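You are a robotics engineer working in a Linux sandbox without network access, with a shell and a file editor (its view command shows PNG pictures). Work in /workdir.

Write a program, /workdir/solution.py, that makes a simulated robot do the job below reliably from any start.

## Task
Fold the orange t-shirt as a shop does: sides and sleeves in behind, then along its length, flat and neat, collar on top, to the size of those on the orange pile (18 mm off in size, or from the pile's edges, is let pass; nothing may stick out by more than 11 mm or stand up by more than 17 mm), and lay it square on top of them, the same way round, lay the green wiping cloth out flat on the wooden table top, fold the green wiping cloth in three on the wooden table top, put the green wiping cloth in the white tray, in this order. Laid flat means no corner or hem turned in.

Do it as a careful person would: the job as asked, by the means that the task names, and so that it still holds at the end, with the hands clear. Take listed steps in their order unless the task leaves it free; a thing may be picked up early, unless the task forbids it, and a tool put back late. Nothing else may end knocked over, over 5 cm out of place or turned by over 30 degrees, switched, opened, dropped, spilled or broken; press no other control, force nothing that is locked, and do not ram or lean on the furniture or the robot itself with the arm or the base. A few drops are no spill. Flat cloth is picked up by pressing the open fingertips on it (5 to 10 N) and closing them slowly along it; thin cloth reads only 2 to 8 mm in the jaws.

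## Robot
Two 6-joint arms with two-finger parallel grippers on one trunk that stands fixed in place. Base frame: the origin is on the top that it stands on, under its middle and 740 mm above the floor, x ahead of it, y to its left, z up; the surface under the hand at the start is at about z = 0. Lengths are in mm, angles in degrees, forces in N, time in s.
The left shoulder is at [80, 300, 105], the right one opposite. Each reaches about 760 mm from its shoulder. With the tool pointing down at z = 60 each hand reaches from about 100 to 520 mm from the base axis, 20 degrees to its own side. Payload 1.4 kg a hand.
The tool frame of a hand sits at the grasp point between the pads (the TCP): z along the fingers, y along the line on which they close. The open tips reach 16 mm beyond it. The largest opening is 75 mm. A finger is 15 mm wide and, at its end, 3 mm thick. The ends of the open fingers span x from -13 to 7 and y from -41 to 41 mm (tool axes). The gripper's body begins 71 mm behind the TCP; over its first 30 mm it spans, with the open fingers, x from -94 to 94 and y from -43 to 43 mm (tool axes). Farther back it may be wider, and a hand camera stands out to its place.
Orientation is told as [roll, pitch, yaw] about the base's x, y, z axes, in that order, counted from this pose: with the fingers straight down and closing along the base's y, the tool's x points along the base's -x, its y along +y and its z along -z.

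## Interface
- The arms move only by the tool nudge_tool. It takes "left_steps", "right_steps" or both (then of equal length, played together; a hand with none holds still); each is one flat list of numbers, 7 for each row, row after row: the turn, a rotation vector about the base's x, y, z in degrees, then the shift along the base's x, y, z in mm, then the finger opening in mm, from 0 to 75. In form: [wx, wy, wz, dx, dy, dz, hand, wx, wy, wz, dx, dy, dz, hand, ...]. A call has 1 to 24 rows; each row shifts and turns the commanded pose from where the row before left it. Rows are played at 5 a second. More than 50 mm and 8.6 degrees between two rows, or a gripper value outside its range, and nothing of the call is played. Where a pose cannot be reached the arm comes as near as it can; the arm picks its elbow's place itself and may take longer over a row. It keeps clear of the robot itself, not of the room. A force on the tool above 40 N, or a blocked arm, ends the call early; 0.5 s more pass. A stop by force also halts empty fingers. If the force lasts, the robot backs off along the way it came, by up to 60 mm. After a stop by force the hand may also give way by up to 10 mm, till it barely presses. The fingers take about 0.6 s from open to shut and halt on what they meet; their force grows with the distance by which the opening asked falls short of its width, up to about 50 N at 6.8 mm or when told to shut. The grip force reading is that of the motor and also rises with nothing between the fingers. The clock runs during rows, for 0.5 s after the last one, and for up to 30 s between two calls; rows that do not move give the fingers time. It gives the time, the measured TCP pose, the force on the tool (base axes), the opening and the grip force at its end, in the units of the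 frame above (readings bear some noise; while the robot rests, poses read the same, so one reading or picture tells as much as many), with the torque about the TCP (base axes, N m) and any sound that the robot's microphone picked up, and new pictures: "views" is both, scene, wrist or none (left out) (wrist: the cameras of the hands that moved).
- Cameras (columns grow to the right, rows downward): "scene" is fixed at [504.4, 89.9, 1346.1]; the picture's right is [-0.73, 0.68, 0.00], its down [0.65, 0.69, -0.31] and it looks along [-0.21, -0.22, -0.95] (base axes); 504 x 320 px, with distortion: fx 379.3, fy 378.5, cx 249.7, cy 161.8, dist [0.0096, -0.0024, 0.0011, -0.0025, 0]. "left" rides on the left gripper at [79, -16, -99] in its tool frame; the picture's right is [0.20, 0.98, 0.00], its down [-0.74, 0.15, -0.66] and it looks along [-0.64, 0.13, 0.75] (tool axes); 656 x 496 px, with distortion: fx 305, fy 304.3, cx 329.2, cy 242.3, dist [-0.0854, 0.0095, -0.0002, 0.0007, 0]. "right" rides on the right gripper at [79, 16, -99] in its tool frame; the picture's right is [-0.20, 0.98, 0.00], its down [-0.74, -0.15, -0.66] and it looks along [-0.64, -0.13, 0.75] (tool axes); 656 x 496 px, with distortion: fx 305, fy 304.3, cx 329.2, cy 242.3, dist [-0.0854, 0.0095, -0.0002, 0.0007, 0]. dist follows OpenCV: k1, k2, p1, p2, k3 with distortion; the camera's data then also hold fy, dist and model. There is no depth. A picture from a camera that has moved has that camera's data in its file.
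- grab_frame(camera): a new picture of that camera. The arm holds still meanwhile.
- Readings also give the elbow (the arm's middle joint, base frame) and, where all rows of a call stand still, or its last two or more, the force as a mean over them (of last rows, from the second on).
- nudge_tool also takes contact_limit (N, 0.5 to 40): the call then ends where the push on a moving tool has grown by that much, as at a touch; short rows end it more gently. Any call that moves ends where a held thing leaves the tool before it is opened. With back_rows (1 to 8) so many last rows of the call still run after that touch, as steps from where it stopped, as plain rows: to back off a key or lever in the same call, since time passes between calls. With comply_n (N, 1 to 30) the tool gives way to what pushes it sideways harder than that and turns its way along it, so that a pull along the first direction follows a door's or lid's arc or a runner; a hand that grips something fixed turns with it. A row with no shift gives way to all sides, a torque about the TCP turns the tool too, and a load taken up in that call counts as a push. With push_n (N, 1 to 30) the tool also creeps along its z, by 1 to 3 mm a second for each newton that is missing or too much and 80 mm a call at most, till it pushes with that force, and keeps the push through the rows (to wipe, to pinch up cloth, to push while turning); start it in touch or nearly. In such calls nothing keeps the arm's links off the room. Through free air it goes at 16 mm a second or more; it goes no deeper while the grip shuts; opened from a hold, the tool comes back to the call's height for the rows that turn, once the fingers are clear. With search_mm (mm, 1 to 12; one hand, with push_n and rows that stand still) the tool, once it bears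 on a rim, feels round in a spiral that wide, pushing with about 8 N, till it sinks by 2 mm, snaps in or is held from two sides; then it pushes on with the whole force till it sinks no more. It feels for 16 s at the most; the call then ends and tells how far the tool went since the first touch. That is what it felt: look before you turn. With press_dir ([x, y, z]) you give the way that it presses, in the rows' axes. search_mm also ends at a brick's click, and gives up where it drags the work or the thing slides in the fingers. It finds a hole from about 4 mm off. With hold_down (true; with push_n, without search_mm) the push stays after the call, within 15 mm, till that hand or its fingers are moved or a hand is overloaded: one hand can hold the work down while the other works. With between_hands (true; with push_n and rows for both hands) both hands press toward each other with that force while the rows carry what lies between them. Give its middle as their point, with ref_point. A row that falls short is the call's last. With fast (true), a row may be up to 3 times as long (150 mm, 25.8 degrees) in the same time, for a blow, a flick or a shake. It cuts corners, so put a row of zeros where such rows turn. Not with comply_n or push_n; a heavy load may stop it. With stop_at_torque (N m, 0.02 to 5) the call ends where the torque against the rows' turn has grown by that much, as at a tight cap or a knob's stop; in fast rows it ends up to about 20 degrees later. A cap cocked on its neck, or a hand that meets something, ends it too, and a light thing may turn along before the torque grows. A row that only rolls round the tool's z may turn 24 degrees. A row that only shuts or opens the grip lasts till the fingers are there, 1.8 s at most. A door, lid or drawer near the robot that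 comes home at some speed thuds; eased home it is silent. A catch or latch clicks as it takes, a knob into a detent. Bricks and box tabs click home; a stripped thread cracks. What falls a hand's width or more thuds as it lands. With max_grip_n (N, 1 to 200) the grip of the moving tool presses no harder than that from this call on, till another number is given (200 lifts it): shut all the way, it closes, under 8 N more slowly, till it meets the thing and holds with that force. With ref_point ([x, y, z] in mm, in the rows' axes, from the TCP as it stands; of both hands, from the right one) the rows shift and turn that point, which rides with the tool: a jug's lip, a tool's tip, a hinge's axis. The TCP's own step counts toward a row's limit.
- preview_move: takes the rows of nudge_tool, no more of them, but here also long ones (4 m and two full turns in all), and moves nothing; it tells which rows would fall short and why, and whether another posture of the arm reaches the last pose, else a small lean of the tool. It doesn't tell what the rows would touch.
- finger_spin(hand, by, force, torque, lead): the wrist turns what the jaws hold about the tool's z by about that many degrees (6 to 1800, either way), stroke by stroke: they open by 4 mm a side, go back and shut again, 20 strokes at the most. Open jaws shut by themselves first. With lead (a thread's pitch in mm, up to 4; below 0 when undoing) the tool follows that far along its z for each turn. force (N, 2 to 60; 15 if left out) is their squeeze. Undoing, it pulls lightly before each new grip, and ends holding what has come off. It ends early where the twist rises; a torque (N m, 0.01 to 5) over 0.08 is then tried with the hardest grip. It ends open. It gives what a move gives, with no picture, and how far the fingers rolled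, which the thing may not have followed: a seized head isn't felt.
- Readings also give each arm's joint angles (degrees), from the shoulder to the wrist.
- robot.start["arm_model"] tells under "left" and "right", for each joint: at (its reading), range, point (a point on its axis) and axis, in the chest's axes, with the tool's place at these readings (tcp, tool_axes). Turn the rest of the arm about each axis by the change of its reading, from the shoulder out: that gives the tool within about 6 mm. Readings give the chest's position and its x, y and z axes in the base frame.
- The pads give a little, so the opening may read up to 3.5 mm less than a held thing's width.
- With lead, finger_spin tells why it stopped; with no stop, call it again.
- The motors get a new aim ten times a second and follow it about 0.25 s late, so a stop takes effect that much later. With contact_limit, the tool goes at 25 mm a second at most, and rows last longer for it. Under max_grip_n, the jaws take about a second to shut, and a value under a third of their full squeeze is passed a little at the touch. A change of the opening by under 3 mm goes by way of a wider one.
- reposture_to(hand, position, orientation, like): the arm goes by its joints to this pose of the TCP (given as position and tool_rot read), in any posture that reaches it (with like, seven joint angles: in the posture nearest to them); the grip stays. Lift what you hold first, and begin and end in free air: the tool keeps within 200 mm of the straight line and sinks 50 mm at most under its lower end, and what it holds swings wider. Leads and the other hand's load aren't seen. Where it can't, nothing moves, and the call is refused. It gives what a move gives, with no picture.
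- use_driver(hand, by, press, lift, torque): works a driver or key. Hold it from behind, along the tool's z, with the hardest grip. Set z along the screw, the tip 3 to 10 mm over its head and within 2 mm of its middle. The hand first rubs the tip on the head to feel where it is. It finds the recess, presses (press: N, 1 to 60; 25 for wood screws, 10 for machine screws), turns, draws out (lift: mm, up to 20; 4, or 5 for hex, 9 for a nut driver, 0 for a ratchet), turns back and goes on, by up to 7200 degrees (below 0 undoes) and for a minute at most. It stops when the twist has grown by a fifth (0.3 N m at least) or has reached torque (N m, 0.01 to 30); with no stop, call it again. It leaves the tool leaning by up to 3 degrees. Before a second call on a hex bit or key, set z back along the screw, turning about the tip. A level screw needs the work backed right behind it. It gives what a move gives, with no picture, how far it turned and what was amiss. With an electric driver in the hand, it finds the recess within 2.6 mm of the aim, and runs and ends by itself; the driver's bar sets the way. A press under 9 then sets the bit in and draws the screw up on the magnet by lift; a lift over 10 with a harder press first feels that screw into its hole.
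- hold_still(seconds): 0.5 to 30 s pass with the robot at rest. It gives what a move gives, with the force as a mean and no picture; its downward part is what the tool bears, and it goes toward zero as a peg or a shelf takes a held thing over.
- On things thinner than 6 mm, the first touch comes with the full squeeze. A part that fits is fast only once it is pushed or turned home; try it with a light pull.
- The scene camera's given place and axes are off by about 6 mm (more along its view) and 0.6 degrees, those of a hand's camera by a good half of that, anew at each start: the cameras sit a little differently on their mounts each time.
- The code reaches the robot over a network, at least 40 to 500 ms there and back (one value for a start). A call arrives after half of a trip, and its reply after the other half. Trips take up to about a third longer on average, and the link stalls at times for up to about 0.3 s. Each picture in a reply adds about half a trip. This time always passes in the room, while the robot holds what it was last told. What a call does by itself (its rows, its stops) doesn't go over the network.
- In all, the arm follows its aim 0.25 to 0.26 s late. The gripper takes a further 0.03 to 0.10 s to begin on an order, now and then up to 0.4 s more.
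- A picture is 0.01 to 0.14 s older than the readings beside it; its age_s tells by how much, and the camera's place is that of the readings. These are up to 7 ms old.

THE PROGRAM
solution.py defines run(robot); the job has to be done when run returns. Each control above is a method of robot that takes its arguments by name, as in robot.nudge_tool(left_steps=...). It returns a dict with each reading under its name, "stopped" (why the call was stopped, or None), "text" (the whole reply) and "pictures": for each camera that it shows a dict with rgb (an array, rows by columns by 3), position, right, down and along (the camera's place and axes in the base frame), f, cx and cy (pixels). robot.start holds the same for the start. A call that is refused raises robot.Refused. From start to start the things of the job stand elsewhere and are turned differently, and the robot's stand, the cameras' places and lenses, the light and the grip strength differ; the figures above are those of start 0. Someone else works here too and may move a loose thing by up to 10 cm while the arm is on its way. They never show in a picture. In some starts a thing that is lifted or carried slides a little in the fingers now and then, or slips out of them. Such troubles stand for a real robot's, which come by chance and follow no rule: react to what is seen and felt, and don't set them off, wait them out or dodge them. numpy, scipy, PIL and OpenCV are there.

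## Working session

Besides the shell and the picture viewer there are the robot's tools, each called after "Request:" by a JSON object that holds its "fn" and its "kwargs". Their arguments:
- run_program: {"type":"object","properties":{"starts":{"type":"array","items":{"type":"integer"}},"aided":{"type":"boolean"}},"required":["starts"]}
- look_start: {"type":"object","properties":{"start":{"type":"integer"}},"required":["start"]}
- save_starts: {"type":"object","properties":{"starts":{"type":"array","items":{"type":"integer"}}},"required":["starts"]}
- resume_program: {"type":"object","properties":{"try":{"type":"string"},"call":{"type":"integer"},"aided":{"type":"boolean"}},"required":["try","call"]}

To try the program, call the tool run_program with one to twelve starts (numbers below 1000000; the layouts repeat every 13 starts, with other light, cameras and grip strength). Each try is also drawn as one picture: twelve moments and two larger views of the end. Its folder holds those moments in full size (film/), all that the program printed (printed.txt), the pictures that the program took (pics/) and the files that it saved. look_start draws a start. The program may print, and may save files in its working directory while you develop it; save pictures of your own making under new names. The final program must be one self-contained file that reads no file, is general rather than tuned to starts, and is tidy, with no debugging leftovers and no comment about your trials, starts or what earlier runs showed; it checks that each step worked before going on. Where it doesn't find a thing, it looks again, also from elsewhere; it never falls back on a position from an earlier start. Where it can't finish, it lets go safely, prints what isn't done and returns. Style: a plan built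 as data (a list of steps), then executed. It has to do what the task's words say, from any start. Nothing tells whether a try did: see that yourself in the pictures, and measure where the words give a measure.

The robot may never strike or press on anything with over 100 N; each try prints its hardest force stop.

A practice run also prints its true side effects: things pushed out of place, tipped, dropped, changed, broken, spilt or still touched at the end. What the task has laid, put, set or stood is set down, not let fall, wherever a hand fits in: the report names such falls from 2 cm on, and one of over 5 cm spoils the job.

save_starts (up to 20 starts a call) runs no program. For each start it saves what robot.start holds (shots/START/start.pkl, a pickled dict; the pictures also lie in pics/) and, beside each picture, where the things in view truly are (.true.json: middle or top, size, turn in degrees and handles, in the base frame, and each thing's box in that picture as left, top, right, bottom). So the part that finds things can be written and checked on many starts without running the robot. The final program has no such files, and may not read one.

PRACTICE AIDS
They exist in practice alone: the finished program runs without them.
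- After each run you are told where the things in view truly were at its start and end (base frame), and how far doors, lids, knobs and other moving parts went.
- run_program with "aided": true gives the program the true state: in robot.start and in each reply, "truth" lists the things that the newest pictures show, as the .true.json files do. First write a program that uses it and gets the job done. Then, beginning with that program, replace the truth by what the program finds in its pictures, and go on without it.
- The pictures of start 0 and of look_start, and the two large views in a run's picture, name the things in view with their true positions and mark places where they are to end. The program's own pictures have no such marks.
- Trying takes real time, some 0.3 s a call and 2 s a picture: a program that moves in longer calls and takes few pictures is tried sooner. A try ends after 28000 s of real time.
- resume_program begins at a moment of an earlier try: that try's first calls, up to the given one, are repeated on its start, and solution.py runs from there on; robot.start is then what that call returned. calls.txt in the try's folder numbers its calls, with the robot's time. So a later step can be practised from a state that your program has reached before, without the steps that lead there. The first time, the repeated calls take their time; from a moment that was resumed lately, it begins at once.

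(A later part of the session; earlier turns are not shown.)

```bash
cd /workdir && cat src/g_green.py
```

```text
# --------------------------------------------------------- the green cloth

CLOTH_LONG, CLOTH_SHORT = 378.0, 247.0
CLOTH_AREA = CLOTH_LONG * CLOTH_SHORT
CORNERS = (45, 135, 225, 315)
TRAY_OUTLINE = ((90, 155), (-90, 155))
TRAY_RIM = 25.0
SAFE_BITE, FINE_BITE = 30.0, 21.0
THIN = Touch(outside=10, thickness=2, scoop=8, force=7, lead=1.5, least=1.4)
BRUSH = Touch(outside=36, thickness=-4, scoop=8, force=5)
THIRDS = Touch(outside=12, thickness=4.5, scoop=14, force=6, lead=2.5, least=2.0)


class Tip:
    """A convex point of an outline, and the heading in which it points."""

    def __init__(self, patch, xy, normal=None):
        behind = patch.points[np.linalg.norm(patch.points - xy, axis=1) < 55].mean(axis=0)
        self.xy, self.normal = xy, heading_of(xy - behind) if normal is None else normal


def tips_of(patch):
    """The tips of an outline with their angles."""
    ring = ndimage.gaussian_filter1d(patch.outline, 1.2, axis=0, mode="wrap")
    back, ahead = np.roll(ring, 10, axis=0) - ring, np.roll(ring, -10, axis=0) - ring
    cosines = (back * ahead).sum(axis=1) / np.linalg.norm(back, axis=1) / np.linalg.norm(ahead, axis=1)
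    angles = np.where(patch.distance(ring + (back + ahead) / 2) < 0, np.degrees(np.arccos(np.clip(cosines, -1, 1))), 180)
    sharpest = (angles < 145) & (angles == ndimage.minimum_filter1d(angles, 25, mode="wrap"))
    return [(Tip(patch, xy), angle) for xy, angle in zip(ring[sharpest], angles[sharpest])]


def hem_across(picture, cloth, start, heading):
    """How clearly a thin dark line runs over the cloth, from near `start` and about along `heading`."""
    shade, best = np.log(cv2.GaussianBlur(picture.rgb[..., 1].astype(np.float32), (0, 0), 0.6) + 6), 0.0
    local = np.stack(np.meshgrid(np.arange(18, 110, 2.0), np.arange(-20, 21, 1.5)), axis=-1)
    for swing in range(-20, 21, 2):
        xy = (start + local @ Frame(start, heading + swing).axes).reshape(-1, 2)
        pixels = picture.project(np.column_stack([xy, np.full(len(xy), CLOTH_Z)]))
        strips = ndimage.uniform_filter1d(ndimage.map_coordinates(shade, pixels.T[::-1], order=1).reshape(local.shape[:2]), 7, axis=1)
        inside = cloth.distance(xy).reshape(strips.shape) < -5
        dips = (np.minimum(strips[:-8], strips[8:]) - strips[4:-4]) * (inside[:-8] & inside[8:])
        best = max(best, np.percentile(dips, 40, axis=1).max())
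    return best


def green_in(picture):
    found = picture.patches("green", CLOTH_Z, 4000)
    return found[0] if found else None


def choose_mat(rig, pile):
    """Where the green cloth is laid out: in reach of both hands, slanting to the left as far as the pile leaves room for the left one."""
    heading = np.interp(rig.offsets.to_arm("left", pile.pose)[1], (90, 160), (3, 12))
    middle = [285, -278] + 165 * along(heading)
    return Frame(middle + np.mean([rig.offsets.at(side, middle)[0] for side in SIDES], axis=0), heading)


def find_green(rig, job):
    """Looks at the green cloth with the right arm swung away from it."""
    def parking():
        return PARKED_AHEAD if job.green_at is None or job.green_at[1] < -470 else PARKED

    job.mat = job.mat or choose_mat(rig, job.pile)
    for _ in range(2):
        used = parking()
        cloth = seek(rig, green_in, "the green cloth", used)
        job.green_at = cloth.centre
        if parking() is used:
            break
    return cloth


def tip_grips(rig, side, cloth, tip, layers=1, line=None, least_lean=0, margin=SAFE_BITE):
    """The pinches on a tip that the arm can make, as (cost, grip, the arm's skeleton), cheapest first.

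    `line` is the heading from the right hand to the left one; pinches that close across it are preferred.
    """
    arm, found = rig.arms[side], []
    radial, touch = arm.outward(tip.xy), THIN._replace(thickness=THIN.thickness + 1.5 * (layers - 1))
    if side == "left" and np.linalg.norm(tip.xy - rig.arms["right"].base[:2]) < 150:
        return found
    for heading in radial + np.arange(-110.0, 111, 10):
        skew = wrap(heading + 90 - tip.normal, 180)
        grip = TipGrip(cloth, tip.xy, tip.normal, tip.normal + skew, heading, touch, margin)
        if grip.edge is None:
            break
        grip.least_lean = least_lean
        jaws = rig.offsets.to_arm(side, grip.jaws)
        if np.linalg.norm(jaws - arm.base[:2]) < 140 + 50 * max(math.cos(math.radians(heading - radial)), 0):
            continue
        (lean, _), room = pinching_tilt(rig, side, grip)
        if room > 5:
            cost = 0.6 * abs(skew) if line is None else 0.3 * abs(skew) + 0.6 * min(abs(wrap(heading - line - 180)), 110)
            cost += 0.7 * lean + 0.6 * max(abs(skew) - 50, 0) + 0.05 * abs(heading - radial)
            found.append((cost, grip, rig.skeleton(side, Pose(at_height(jaws, 20), tool_axes(heading, lean)))))
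    return sorted(found, key=lambda choice: choice[0])


def pair_grips(choices):
    """The cheapest of both hands' choices that keep the arms apart; None if there are none."""
    for left, right in sorted(((a, b) for a in choices["left"] for b in choices["right"]), key=lambda pair: pair[0][0] + pair[1][0]):
        if spatial.distance.cdist(left[2], right[2]).min() > 121:
            return {"left": left[1], "right": right[1]}
    return None


def end_corners(cloth, heading, way=1):
    """Each hand's corner at the near end or, with way -1, at the far one."""
    normals = {side: heading + sign * (90 + 45 * way) for side, sign in HANDED.items()}
    return {side: Tip(cloth, cloth.outermost(normal), normal) for side, normal in normals.items()}


def bluntness(cloth, heading):
    """How much cloth lies just behind its outermost point toward a heading; a whole corner gives 1."""
    reach = cloth.points @ along(heading)
    return np.count_nonzero(reach > reach.max() - 25) * cloth.grid.cell ** 2 / 920


def edge_grips(rig, cloth, tips, margin):
    """A pinch on each hand's tip; None if the arms cannot make them."""
    line = heading_of(tips["left"].xy - tips["right"].xy)
    return pair_grips({side: tip_grips(rig, side, cloth, tip, 1 + (bluntness(cloth, tip.normal) > 1.6), line, margin=margin)
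                       for side, tip in tips.items()})


class Pair:
    """Both hands, holding the ends of an edge that they turn square to `heading`, if one is given.

    They lean forward, and inward by the angle `inward` from that. The hands in `across` turn till they stand at the angle given
    there to that heading, or half a turn from it; the others keep their angle to the edge.
    """

    def __init__(self, rig, grips, inward, across, heading=None):
        self.starts = {side: rig.aim[side] for side in SIDES}
        left, right = (self.starts[side].tip[:2] for side in SIDES)
        self.rig, self.inward, self.heading = rig, inward, heading_of(left - right) - 90 if heading is None else heading
        self.centre, self.width = (left + right) / 2, np.linalg.norm(left - right)
        self.slant, self.turns = wrap(heading_of(left - right) - 90 - self.heading), {}
        for side, grip in grips.items():
            radial, relative = rig.arms[side].outward(self.starts[side].tip), wrap(grip.heading - self.heading - self.slant)
            first, angle = radial + wrap(grip.heading - radial), across.get(side, relative)
            spins = [wrap(angle + half - relative) - self.slant for half in (0, 180)[:1 + (side in across)]]
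            self.turns[side] = first, min(spins, key=lambda spin: abs(spin + self.slant) + 2 * max(abs(first + spin + 25 * (side == "left")) - 96, 0))
        log("lay", "slant", round(self.slant), "width", round(self.width), {s: np.round(t) for s, t in self.turns.items()})  #dev

    def poses(self, centre, z, width, pitch, share=1.0):
        """The hands' poses when they have made that share of their turn."""
        frame, goals = Frame(centre, self.heading + self.slant * (1 - share)), {}
        for side, sign in HANDED.items():
            xy, arm, (heading, spin) = frame.place(0, sign * width / 2), self.rig.arms[side], self.turns[side]
            heading = np.clip(heading + spin * share, arm.outward(xy) - 102, arm.outward(xy) + 102)
            room = max(np.linalg.norm(xy - arm.base[:2]) - 130, 0) / 3.5
            toward = frame.heading - self.inward * sign
            if self.inward < 30 and side == "left":
                room = max(xy[0] - 190, 35) / 2.5
            elif self.inward < 30:
                toward = min(toward, arm.outward(xy) + 28)
            goal = Pose(at_height(xy, z), pitched(tool_axes(heading), toward, min(pitch, room)), 0)
            goals[side] = self.rig.tilted(side, xy, z, self.starts[side].toward(goal, min(1.8 * share, 1)).tool, 0)
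        return goals

    def follow(self, rows, speed):
        carry(self.rig, {side: [row[side] for row in rows] for side in SIDES}, speed=speed)


def lay_by_two(rig, mat, grips, way, across):
    """Lifts the cloth between both hands, draws it taut and lays it along the mat: away from the robot or, with way -1, toward it.

    A wide hold is laid at a slant, which keeps the left arm off its near corners.
    Gives the width of the hold.
    """
    pair = Pair(rig, grips, 20 if way > 0 else 35, dict.fromkeys(across, -90), mat.heading)
    width, pitch = np.clip(pair.width - 12, min(pair.width + 6, 175), 385), 38 if way > 0 else 35
    log("way", way, "across", list(across))  #dev

    def course(width):
        """How far the cloth hangs down from hands that far apart; where they hang it up, and where they begin and end to lay it."""
        wide = np.clip((width - 250) / 40, 0, 1)
        depth = CLOTH_LONG + (CLOTH_SHORT - CLOTH_LONG) * wide - 22
        far = Frame(mat.place(depth - 158 + 25 * wide, 110 + 25 * wide), mat.heading + 13 * wide)
        stations = (45 - depth, -depth - 65 + 25 * wide, 0) if way > 0 else (45 - depth, 33, -depth - 22)
        return depth, *(rig.offsets.to_arm("right", far.place(u, -width / 2)) for u in stations)

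    depth, aloft, _, _ = course(width)
    pair.follow([pair.poses(pair.centre + (aloft - pair.centre) * ease(t), 25 + depth * min(1, 1.4 * t) ** 0.8, width, pitch * t, ease(t))
                 for t in np.linspace(0, 1, 9)[1:]], 320)
    for _ in range(12):
        width += 16
        pair.follow([pair.poses(course(width)[1], depth + 25, width, pitch)], 150)
        reached = np.linalg.norm(rig.read("left").tip - rig.read("right").tip)
        log("taut", round(width), round(reached))  #dev
        if width - reached > 19 or reached > 370:
            break
    width = min(width, reached + 8)
    depth, aloft, first, last = course(width)
    pair.heading = heading_of(way * (last - first))
    for _ in range(5):
        if not rig.can_take(pair.poses(first, depth + 25, width, pitch)):
            first = first + 10 * unit(last - first)
            log("station moved")  #dev
    pair.follow([pair.poses(aloft, depth + 25, width - 8, pitch)] * 2 + [pair.poses(first, depth + 25, width, pitch)] * 2, 320)
    heights = np.interp(np.linspace(0, 1, 11), (0, 0.3, 1), (depth + 20, depth - 45, 12 + rig.contact("left", last)))
    pair.follow([pair.poses(first + (last - first) * t, z, width, pitch) for t, z in zip(np.linspace(0, 1, 11), heights)], 260)
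    grips["left"].heading = sum(pair.turns["left"])
    return width


def free_corner(picture, cloth, held, other):
    """The corner to take next, of a cloth that was laid from a wide hold at these two points.

    Laid from a diagonal, it lies doubled and shows two tips. Only the upper one opens it; its hem runs on over the lower layer.
    """
    line, spread = Frame(held, heading_of(other - held)), cloth.area / CLOTH_AREA
    check(spread > 0.3, "the green cloth is twisted")
    if spread > (0.61 if np.linalg.norm(other - held) > 350 else 0.54):
        return Tip(cloth, cloth.outermost(line.heading - 135), line.heading - 135)
    bays = [bay for bay in cloth.bays() if bay[0] > 12 and line.local(bay[2])[:, 1].max() < -70]
    if not bays:
        xy = cloth.outermost(line.heading - 90)
        check(line.local(xy)[1] < -90, "the green cloth shows no free corner")
        return Tip(cloth, xy)
    _, notch, tips = max(bays, key=lambda bay: bay[0])
    log("hems", [(line.local(xy).round().tolist(), round(1000 * hem_across(picture, cloth, notch, heading_of(notch - xy)))) for xy in tips])  #dev
    return Tip(cloth, max(tips, key=lambda xy: hem_across(picture, cloth, notch, heading_of(notch - xy)) - 2e-5 * line.local(xy)[0]))


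def next_corner(rig, mat, by_tail):
    """The right hand lets go of a wide hold and takes a free corner next to that in the left hand, leaning as far as it must.

    Gives its grip; None if the left hand holds the cloth by its tail, and so pleats it that it cannot open.
    """
    held, other = (rig.read(side).tip[:2] + rig.offsets.at(side, rig.read(side).tip)[0] for side in SIDES)
    let_go(rig, {"right": mat.heading - 50}, 24, 25)
    rig.park({"right": PARKED["right"]})
    carry(rig, {"left": [rig.tilted("left", rig.aim["left"].tip[:2], rig.aim["left"].tip[2], tool_axes(-35), 0)]})
    picture = rig.look("scene")
    cloth = green_in(picture)
    check(cloth is not None, "the green cloth is not in sight")
    log("next", held, round(cloth.area / CLOTH_AREA, 2), other)  #dev
    if by_tail and 0.64 < cloth.area / CLOTH_AREA < 0.87:
        return None
    tip = free_corner(picture, cloth, held, other)
    for lean in (0, 15, 24, 33):
        grips = pair_grips({"left": [(0, None, rig.skeleton("left", rig.aim["left"]))],
                            "right": tip_grips(rig, "right", cloth, tip, 1, heading_of(held - tip.xy), lean)})
        if grips:
            log("took", tip.xy.round().tolist(), lean)  #dev
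            pinch(rig, cloth, {"right": grips["right"]}, False)
            return grips["right"]
    raise Setback("the green cloth's free corner is out of reach")


def lay_out(rig, mat, grips, way, across):
    """Lays the cloth from both grips, and again from the next corner as long as the hold is a wide one."""
    by_tail = not across
    for again in (True, True, True, False):
        if lay_by_two(rig, mat, grips, way, across) < 275 or not again:
            break
        grips["right"], way, across = next_corner(rig, mat, by_tail), 1, ["right"]
        if grips["right"] is None:
            return let_go(rig, {"left": mat.heading + 50}, 24, 25)
    let_go(rig, {side: mat.heading + sign * (50 if way > 0 else 150) for side, sign in HANDED.items()}, 24, 25)


def trail(rig, grip):
    """The right hand hangs the cloth from its grip and trails it over the table. Gives the cloth, its tail end and their length."""
    length = math.hypot(CLOTH_LONG, CLOTH_SHORT)
    first, last = np.array([325.0, 20.0]), np.array([285.0, -560.0])
    carry(rig, {"right": [rig.pose("right", grip.pose.tip[:2], 120, grip.heading, 0)]}, speed=300)
    stop = rig.travel({"right": rig.pose("right", (grip.pose.tip[:2] + [420, -220]) / 2, length - 60, None, 0)})
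    stop = stop or rig.travel({"right": rig.pose("right", first, length, None, 0)})
    check(stop is None, stop)
    carry(rig, {"right": [rig.pose("right", first + (last - first) * t, 16 + (length - 16) * (1 - t) ** 1.1, None, 0)
                          for t in np.linspace(0, 1, 9)[1:]]}, speed=320)
    grip.heading = rig.arms["right"].outward(last)
    grip.normal = grip.heading - 90
    kite = green_in(rig.look("scene"))
    check(kite is not None, "the trailed cloth is not in sight")
    head = rig.read("right").tip[:2] + rig.offsets.at("right", last)[0]
    end = kite.outline[np.argmax(np.linalg.norm(kite.outline - head, axis=1))]
    log("tail", end, round(np.linalg.norm(end - head)))  #dev
    return kite, Tip(kite, end), np.linalg.norm(end - head)


def take_middle(rig, side, cloth, tray):
    """Takes a cloth where it is farthest from its own edges and from the tray's rim."""
    from_rim = np.abs((np.abs(tray.frame.local(cloth.points)) - [tray.length / 2, tray.width / 2]).max(axis=1)) if tray else 999
    middle = cloth.points[np.argmax(np.minimum(-cloth.distance(cloth.points), from_rim - 35))]
    heading = rig.arms[side].outward(middle)
    grip = MiddleGrip(middle + 22 * along(heading + 90), heading + 90, 44, heading, THIN)
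    pinch(rig, cloth, {side: grip}, False)
    return grip


def take_heap(rig, cloth):
    """The right hand takes the sharpest tip of a heap, or else its middle."""
    choices = [(angle - 0.25 * np.linalg.norm(tip.xy - cloth.centre) + 0.1 * cost, grip) for tip, angle in tips_of(cloth)
               if tip.xy[1] > -700 for cost, grip, _ in tip_grips(rig, "right", cloth, tip, 3)[:1]]
    if choices:
        grip = min(choices, key=lambda choice: choice[0])[1]
        close_on(rig, cloth, {"right": grip}, False)
        if rig.read("right").opening > THIN.least:
            return grip
        let_go(rig, {"right": grip.normal}, 22, 8)
    return take_middle(rig, "right", cloth, None)


def open_up(rig, job, cloth):
    """Lays a heap out from two opposite corners, so that it shows its other two.

    The tail of the trailed cloth is a corner; trailed from there, its tail is the opposite corner.
    """
    grip = take_heap(rig, cloth)
    for enough in (385, 360, 330, 0):
        kite, tail, length = trail(rig, grip)
        side = "left" if length > enough and tip_grips(rig, "left", kite, tail, 2) else "right"
        options = tip_grips(rig, side, kite, tail, 2)
        check(options, "the green cloth's tail is out of reach")
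        if side == "right":
            let_go(rig, {"right": -90})
            grip = options[0][1]
        pinch(rig, kite, {side: options[0][1]}, False)
        if side == "left":
            return lay_out(rig, job.mat, {"left": options[0][1], "right": grip}, 1, [])
    raise Setback("the left hand cannot reach the green cloth's tail")


def lay_flat(rig, job):
    """Hangs the cloth from its near corners and draws it out on the mat; one that does not open that way is opened up anew.

    Laid away from the robot, its near corners come out whole; laid toward the robot from these, all of them do.
    """
    cloth = find_green(rig, job)
    if cloth.centre[1] > -20:
        take_middle(rig, "left", cloth, job.tray)
        return put_down(rig)
    spread, corners = cloth.area / CLOTH_AREA, end_corners(cloth, job.mat.heading)
    span, blunt = np.linalg.norm(corners["left"].xy - corners["right"].xy), max(bluntness(cloth, tip.normal) for tip in corners.values())
    opening = spread > min(0.42 + 0.12 * len(job.lays), 0.8) and span > 120 and len(job.lays) < 9
    grips = opening and edge_grips(rig, cloth, corners, FINE_BITE if spread > 0.75 else SAFE_BITE)
    log("green", cloth.centre, round(spread, 2), [t.xy.round().tolist() for t in corners.values()], round(span), round(blunt, 2), job.lays, bool(grips))  #dev
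    job.green_at = job.mat.origin
    if not grips:
        job.lays = []
        return open_up(rig, job, cloth)
    whole = abs(span - CLOTH_SHORT + 9) < 18 and blunt < 1.44
    usable = spread > 0.85 and abs(span - CLOTH_SHORT + 9) < 36 and job.lays[-2:] == [1, 1]
    way = -1 if spread > 0.75 and (whole or usable) and job.lays[-1:] != [-1] else 1
    job.lays, job.smoothings = job.lays + [way], job.smoothings + (way < 0)
    pinch(rig, cloth, grips, False)
    lay_out(rig, job.mat, grips, way, SIDES)


def smooth_corner(rig, job):
    """Brushes out the corner that is turned in most."""
    cloth = find_green(rig, job)
    heading = box_frame(cloth, job.mat.heading)[0].heading
    normal = max(heading + np.array(CORNERS), key=lambda corner: bluntness(cloth, corner))
    reach, choices = cloth.points @ along(normal), []
    crease = cloth.points[reach > reach.max() - 5].mean(axis=0)
    for side, arm in rig.arms.items():
        for skew in range(-30, 31, 15):
            radial = arm.outward(crease)
            grip = Grip(crease, normal + skew, 36 / math.cos(math.radians(skew)), radial + wrap(normal + skew + 90 - radial, 180), BRUSH)
            (lean, _), room = pinching_tilt(rig, side, grip)
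            if room > 5 and np.linalg.norm(crease - arm.base[:2]) > 200:
                choices.append((abs(skew) + 0.7 * lean, side, grip))
    check(choices, "the green cloth's corner is out of reach")
    _, side, grip = min(choices, key=lambda choice: choice[0])
    brush_out(rig, side, cloth, grip)


def lies_as_oblong(rig, job, share, slack, corner_slack=0):
    """The cloth's frame if it lies along the mat with whole corners, its full width and a share of its length; else None."""
    cloth = find_green(rig, job)
    frame, length, width = box_frame(cloth, job.mat.heading)
    gap = cloth.distance([frame.place(u * length / 2, v * width / 2) for u in (-1, 1) for v in (-1, 1)]).max()
    blunt = max(bluntness(cloth, frame.heading + corner) for corner in CORNERS)
    flaws = (abs(length * CLOTH_SHORT / width - CLOTH_LONG * share) + 3, abs(width - CLOTH_SHORT), gap - 8 - corner_slack,
             25 * (blunt - 1) - corner_slack, 250 * (1 - cloth.area / length / width))
    log("oblong", round(share, 2), slack, job.mat.local(frame.origin), round(frame.heading), round(length), round(width), np.array(flaws))  #dev
    return frame if max(flaws) < slack else None


def lies_spread(rig, job, slack=26, corner_slack=0):
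    """Whether the cloth lies open on the mat, where both hands can fold it."""
    frame = lies_as_oblong(rig, job, 1, slack, corner_slack)
    return (frame is not None and abs(frame.heading - job.mat.heading) < 8 + slack
            and np.all(np.abs(job.mat.local(frame.origin) - [-15, 15]) < np.array([26, 42]) + slack))


def lies_flat(rig, job, corner_slack=0):
    return lies_spread(rig, job, np.interp(job.smoothings, (1, 5), (12, 20)), corner_slack)


def lies_folded(rig, job, share):
    return lies_as_oblong(rig, job, share, 30) is not None


def folded_in_reach(rig, job, share):
    """Whether the left hand reaches the folded cloth's far end, and the right hand its near end."""
    frame = lies_as_oblong(rig, job, share, 30)
    if frame is None:
        return False
    left, right = (np.linalg.norm(frame.place(sign * (share * CLOTH_LONG / 2 - 35), 100 * sign) - rig.arms[side].base[:2]) for side, sign in HANDED.items())
    log("reach", round(left), round(right))  #dev
    return left < 592 and right > 186


def fold_over(rig, job, way, share):
    """Both hands turn a share of the cloth's length over: its near end away from the robot or, with way -1, its far end toward it."""
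    cloth = find_green(rig, job)
    frame, length, _ = box_frame(cloth, job.mat.heading)
    grips = edge_grips(rig, cloth, end_corners(cloth, frame.heading, way), FINE_BITE)
    check(grips, "the green cloth's corners are out of reach")
    pinch(rig, cloth, grips, False)
    inward, pitch = (180, 0) if way > 0 else (45, 24)
    landing = rig.offsets.to_arm("left", frame.place(way * ((2 * share - 0.5) * length - 36), 105))
    angle = min((-90, -60, -45, -30), key=lambda angle: round(rig.tilted("left", landing, 20, tool_axes(frame.heading + angle)).tip[2]))
    pair = Pair(rig, grips, inward, {"left": angle, "right": -90})
    radii = {side: (share - 0.5) * length - way * frame.local(grip.jaws)[0] - 5 for side, grip in grips.items()}
    radius, ahead = np.mean(list(radii.values())), way * frame.axes[0]
    log("radii", {s: round(r) for s, r in radii.items()})  #dev

    def poses(t):
        centre = pair.centre + 2 * radius * ease(t) * ahead
        z = 8 + 7 * t + 0.85 * radius * math.sin(math.pi * t)
        return {side: pose.shifted(at_height(2 * (radii[side] - radius) * ease(t) * ahead, rig.contact(side, pose.tip)))
                for side, pose in pair.poses(centre, z, pair.width + 8 * min(3 * t, 1), pitch * t, ease(t)).items()}

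    pair.follow([poses(t) for t in np.linspace(0, 1, 11)[1:]], 150)
    settle(rig, poses(1), frame.heading, True)
    let_go(rig, {side: heading_of(ahead) + 10 * way * sign for side, sign in HANDED.items()}, 22, 45)


def draw_near(rig, job):
    """Presses on the folded cloth and tows it to the near end of the mat, along a line through its middle so that it does not turn."""
    frame, length, width = box_frame(find_green(rig, job), job.mat.heading)
    way = job.mat.place(length / 2 - 224, 42) - frame.origin
    start = frame.origin + way / (np.abs(frame.axes @ way) / [length / 2 - 28, width / 2 - 30]).max()
    slide(rig, "right", [(start + way * t, frame.heading) for t in np.linspace(0, 1, 7)], 150)


def find_tray(rig):
    """The tray, and the pictures in which it was seen; the left arm may hide a part of it in each."""
    tray, xy, pictures = Block("white", TRAY_OUTLINE, 0.0, TRAY_RIM), TABLE.points(), []
    within = (xy[..., 0] > 90) & (xy[..., 1] < 440) & (np.linalg.norm(xy - rig.arms["left"].base[:2], axis=2) < 600)

    def tray_in(picture):
        pictures.append(picture)
        white = np.any([seen.mapped((seen.score["white"] > 0) & (seen.bright > 80), 20) for seen in pictures], axis=0)
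        filled = picture.mapped(picture.score["green"] > 0, 20) & (xy[..., 1] > 90)
        wood = np.any([seen.mapped(seen.wood, 20) for seen in pictures], axis=0) & ~white
        if len(pictures) < 2 or tray.search((white + 0.5 * (filled & ~white)) * within, wood, np.arange(-44, 45, 4)) < 0.35:
            return None
        align(tray, [Sighting(seen, "white") for seen in pictures])
        return tray

    return seek(rig, tray_in, "the tray", PARKED_RIGHT), pictures


def into_tray(rig, job):
    """Both hands lift the folded cloth by its near corners and draw it out in the tray."""
    job.tray, cloth = find_tray(rig)[0], find_green(rig, job)
    frame, length, _ = box_frame(cloth, job.mat.heading)
    berth = Berth(job.tray, 4.0, TRAY_RIM + 4, (-9, -2))
    berth.survey(rig, 60, {"right": -117})
    grips = {side: CornerGrip(cloth, frame, -length / 2, side, 40, 28, THIRDS) for side in SIDES}
    pinch(rig, cloth, grips, False)
    hand_over(rig, grips, frame, length, berth, 0, {"left": tool_axes(0, -20), "right": tool_axes(0)})
    let_go(rig, {side: job.tray.frame.heading + 90 * sign for side, sign in HANDED.items()}, 22, 8)


def is_in_tray(rig, job):
    """Whether the green cloth lies wholly inside the tray's rim, about as large as when it was folded."""
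    if job.tray is None:
        return False
    tray, pictures = find_tray(rig)
    seen = [cloth for cloth in map(green_in, pictures) if cloth is not None]
    check(seen, "the green cloth is not in sight")
    beyond = max((np.abs(tray.frame.local(cloth.outline)) - [tray.length / 2, tray.width / 2]).max() for cloth in seen)
    log("beyond the tray", round(beyond), tray.pose, [round(3 * cloth.area / CLOTH_AREA, 2) for cloth in seen])  #dev
    return beyond < 8 and max(cloth.area for cloth in seen) < 0.45 * CLOTH_AREA
```

```bash
cd /workdir && tools/build.sh a_kin.py b_cam.py c_rig.py d_see.py e_hand.py f_shirt.py g_green.py h_plan.py dev.py e20.py && cat src/h_plan.py src/dev.py
```

```text
built
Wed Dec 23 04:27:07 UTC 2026


# ---------------------------------------------------------------- the plan

class Step(NamedTuple):
    """What is to be reached, how, how to see that it is, and, if the next step can undo it, how to see that it still is."""

    aim: str
    act: Callable
    done: Callable
    tries: int = 3
    kept: Callable = None


PLAN = [
    Step("fold the shirt's left side in", partial(fold_side, sign=1, drop=15), partial(side_is_in, sign=1)),
    Step("fold the shirt's right side in", partial(fold_side, sign=-1, drop=22), partial(side_is_in, sign=-1)),
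    Step("bring the shirt within reach of both hands", swing_strip, strip_in_reach, 4, strip_in_reach),
    Step("fold the shirt along its length", fold_length, is_halved),
    Step("turn the shirt the same way round as the pile", turn_round, is_turned),
    Step("lay the shirt on the pile", stack, is_stacked),
    Step("lay the green cloth out", lay_flat, partial(lies_flat, corner_slack=18), 40, partial(lies_spread, corner_slack=18)),
    Step("smooth the green cloth's corners out flat", smooth_corner, lies_flat, 1, lies_spread),
    Step("fold the green cloth's near third in", partial(fold_over, way=1, share=1 / 3), partial(lies_folded, share=2 / 3), 5, partial(lies_folded, share=2 / 3)),
    Step("bring the green cloth's far end within reach", draw_near, partial(folded_in_reach, share=2 / 3), 6, partial(folded_in_reach, share=2 / 3)),
    Step("fold the green cloth's far third in", partial(fold_over, way=-1, share=1 / 2), partial(lies_folded, share=1 / 3), 5, partial(lies_folded, share=1 / 3)),
    Step("bring the green cloth within reach of both hands", draw_near, partial(folded_in_reach, share=1 / 3), 6, partial(folded_in_reach, share=1 / 3)),
    Step("put the green cloth in the tray", into_tray, is_in_tray, 5),
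]


def holds(test, rig, job):
    try:
        return test(rig, job)
    except Setback as trouble:
        log("not done:", trouble)  #dev
        return False


def attempt(step, rig, job):
    log("STEP", step.aim, "call", rig.robot.n, "t", rig.reply["clock"])  #dev
    try:
        step.act(rig, job)
    except (Setback, rig.robot.Refused) as trouble:
        print(f"Setback in the step '{step.aim}': {trouble}")
        log("SETBACK", trouble)  #dev
        put_down(rig)


def execute(plan, rig, job):
    """Works through the steps and gives those that are not done.

    It goes back to a step that has come undone, and to the first one that can be done anew when a later one has used up its tries.
    """
    index, tries = 0, [0] * len(plan)
    while index < len(plan):
        if holds(plan[index].done, rig, job):
            index += 1
        elif index and plan[index - 1].kept and not holds(plan[index - 1].kept, rig, job):
            index -= 1
        else:
            if tries[index] == plan[index].tries:
                while index and plan[index - 1].kept:
                    tries[index], index = 0, index - 1
            if tries[index] == plan[index].tries:
                break
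            tries[index] += 1
            attempt(plan[index], rig, job)
    return plan[index:]


def run(robot):
    rig = Rig(robot)
    left_over = execute(PLAN, rig, Job())
    put_down(rig)
    rig.park()
    print("Not done: " + "; ".join(step.aim for step in left_over) if left_over else "All steps are done.")


# ---- development helpers
import pickle, time, os
from PIL import Image
class Spy:
    def __init__(self, robot):
        self._r=robot; self.start=robot.start; self.Refused=robot.Refused; self.log=[]; self.rig=None; self.t0=time.time(); self.n=0
    def __getattr__(self,name):
        f=getattr(self._r,name)
        def g(**kw):
            if PHASE[0]=='green' and time.time()-self.t0>BUDGET[0]: raise TimeUp()
            t=time.time(); r=f(**kw); self.n+=1
            e={k:v for k,v in r.items() if k not in ('pictures',)}
            e['name']=name; e['kw']=kw; e['wall']=time.time()-t; e['n']=self.n
            e['pictures']={c:{k:v for k,v in p.items() if k!='rgb'} for c,p in r.get('pictures',{}).items()}
            if self.rig: e['aim']={s:(p.tip.copy(),p.tool.copy(),p.opening) for s,p in self.rig.aim.items()}
            self.log.append(e); pickle.dump(self.log,open('log.pkl','wb'))
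            return r
        return g
LOG=open('log.txt','a')
def log(*a): print(*a,file=LOG,flush=True)
def begin(robot):
    np.set_printoptions(precision=1,suppress=True,linewidth=200)
    spy=Spy(robot); rig=Rig(spy); spy.rig=rig
    if robot.start['clock']>0:
        for s in SIDES:
            if robot.start[s+'_gripper_force']>10: rig.aim[s].opening=0.0
    return rig
def show(rig,tag,sides=SIDES):
    out=f"{rig.robot.n:3d} {tag:8s} t={rig.reply['clock']:.1f}"
    for s in sides:
        m=rig.read(s); a=rig.aim[s]
        out+=f" |{s[0]} {m.tip} err{m.tip-a.tip} rot{turn_between(a.tool,m.tool)} F{np.array(rig.reply[s+'_force'])} w{rig.reply[s+'_grip_width']}"
    log(out,rig.reply['stopped'] or '',*[l for l in rig.reply['text'].splitlines() if 'out of reach' in l])
def truth(rig,name='orange t-shirt'):
    for t in rig.reply.get('truth',[]):
        if t['name']==name: return t
TOP=Grid((-50,760),(450,-760)[::-1],1.5)
def snap(rig,tag,cam='scene',z=2):
    return rig.look(cam)
def save_top(rig,c,tag,z=2):
    Image.fromarray(TOP.draw(c,c.rgb,z,cv2.INTER_CUBIC)).save(f'top_{rig.robot.n:03d}_{tag}.png')

def which(robot):
    import glob
    p=robot.start['pictures']['scene']['position']
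    return int(min(CAMS,key=lambda k:np.linalg.norm(np.array(CAMS[k])-p)))
CAMS={0: [504.4, 89.9, 1346.1], 1: [657.8, 113.0, 1298.2], 2: [538.9, 39.7, 1346.7], 3: [221.1, 33.4, 1367.3], 4: [371.0, 203.2, 1333.9], 5: [231.8, 300.6, 1301.3], 6: [-83.5, 68.6, 1317.0], 7: [182.2, 162.7, 1345.7], 8: [295.8, 113.9, 1351.2], 9: [238.7, -38.4, 1376.9], 10: [242.8, -23.6, 1384.8], 11: [586.4, 89.8, 1326.5], 12: [473.3, -31.8, 1370.1], 13: [461.3, 89.8, 1353.7], 14: [414.0, 115.2, 1352.2], 15: [185.5, 184.8, 1338.6], 16: [258.2, -22.1, 1375.0], 17: [376.7, 205.4, 1329.9], 18: [323.6, 127.8, 1357.2], 19: [261.7, 149.4, 1353.6], 20: [201.1, 102.3, 1362.0], 21: [164.5, 70.5, 1359.2], 22: [216.5, 106.3, 1353.1], 23: [347.6, 185.0, 1341.0], 24: [416.5, 158.6, 1342.9], 25: [482.9, 178.9, 1326.6], 26: [125.7, 239.5, 1317.8], 27: [359.0, 260.8, 1313.8], 28: [257.8, 142.1, 1353.8], 29: [18.8, 227.9, 1297.1], 30: [507.2, 139.2, 1332.9], 31: [293.5, 139.6, 1355.1], 32: [393.2, 206.7, 1331.2], 33: [217.7, 83.1, 1367.0], 34: [246.1, 135.0, 1347.4], 35: [255.8, 132.2, 1347.1], 36: [252.5, 170.5, 1347.2], 37: [257.2, -9.7, 1384.2], 38: [331.2, 185.3, 1342.0], 39: [373.1, 159.1, 1347.9]}

def wrist(rig,side,tag):
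    c=rig.look(side); Image.fromarray(c.rgb).save(f'w_{rig.robot.n:03d}_{tag}.png'); return c
def report(rig,c):
    save_top(rig,c,'s',3)
    for name in (['orange t-shirt'] if PHASE[0]=='shirt' else ['green wiping cloth']):
        T=truth(rig,name)
        if T: log('TRUTH',rig.robot.n,rig.reply['clock'],{k:v for k,v in T.items() if k in('centre','top_z','own_corners','neck','lies_open')})
PHASE=['shirt']; SEE=False; BUDGET=[1e9]
class TimeUp(Exception): pass
def inspect_pile(rig,job):
    F=job.pile.frame
    rig.park({'right':-40})
    rig.travel({'left':rig.pose('left',F.place(-60,0),230,None,75,lean=30)}); c=wrist(rig,'left','piletop')
    rig.travel({'left':rig.pose('left',F.place(-170,60),100,None,75,lean=30)})
    rig.travel({'left':Pose(at_height(F.place(-130,30),120),tool_axes(-10,55),75)}); wrist(rig,'left','pilenear')
    rig.travel({'right':rig.pose('right',F.place(-40,-200),120,60,75)})
    rig.travel({'right':rig.tilted('right',F.place(-20,-170),30,tool_axes(70,30),75)}); wrist(rig,'right','pileside')
    rig.travel({'right':rig.pose('right',F.place(-60,-250),120,40,75)})
def inspect_tray(rig,job):
    rig.park({'right':-40}); rig.travel({'left':rig.pose('left',job.tray.frame.place(30,0),170,-10,75,lean=20)}); wrist(rig,'left','tray')
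def profile(P,F,us=(40,100,170,250,330,410,465)):
    return [[int(round(side_of(P,F,u,sg))) for u in us] for sg in (1,-1)]
def clearance(p): return (p.tcp+HULL@p.tool.T)[:,2].min()
def dump(rig):
    s='right'; A=rig.pose(s,(420,-250),3,0,60)
    rig.travel({s:A.shifted(30*UP)}); rig.move({s:[rig.pressing(s,A,6),rig.pressing(s,A.shifted(.1*UP,0),6)]},grip_speed=80)
    rig.travel({s:rig.pose(s,(560,-250),380,None,0)}); rig.travel({s:rig.pose(s,(800,-290),230,None,0)}); rig.move({s:[rig.aim[s].shifted(UP,60)]},grip_speed=200)
    rig.travel({s:rig.pose(s,(500,-300),200,None,60)})
def untray(rig,job):
    s='left'; A=rig.pose(s,rig.offsets.to_arm(s,job.tray.frame.place(20,-40)),8,0,60)
    rig.travel({s:A.shifted(60*UP)}); rig.move({s:[rig.pressing(s,A,6),rig.pressing(s,A.shifted(.1*UP,0),6)]},grip_speed=80)
    rig.travel({s:rig.pose(s,A.tip[:2]+[40,0],330,None,0)}); rig.travel({s:rig.pose(s,(330,-200),300,None,0)}); rig.move({s:[rig.pose(s,(330,-200),40,None,0)]})
    let_go(rig,{s:90}); job.tray=None; job.green_at=job.mat.origin
def vary(plan,name,**kw):
    return [s._replace(act=partial(s.act,**kw)) if getattr(s.act,'func',s.act).__name__==name else s for s in plan]
def seeing(act):
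    def f(*a,**k):
        global SEE
        SEE=True
        try: return act(*a,**k)
        finally: SEE=False
    f.__name__=getattr(act,'func',act).__name__; return f
def greens(rig,job,plan,variants=({},)):
    PHASE[0]='green'; base=dict(G)
    try:
        for k in range(20):
            G.update(base); G.update(variants[k%len(variants)]); log('ROUND',k,variants[k%len(variants)])
            left=execute(plan,rig,job); log('LEFT',[s.aim for s in left],'wall',round(time.time()-rig.robot.t0)); put_down(rig)
            if os.path.exists('/tmp/mock/log.txt') and os.getcwd()=='/tmp/mock': break
            job.lays=[]; job.smoothings=0
    except TimeUp: log('TIMEUP')
```

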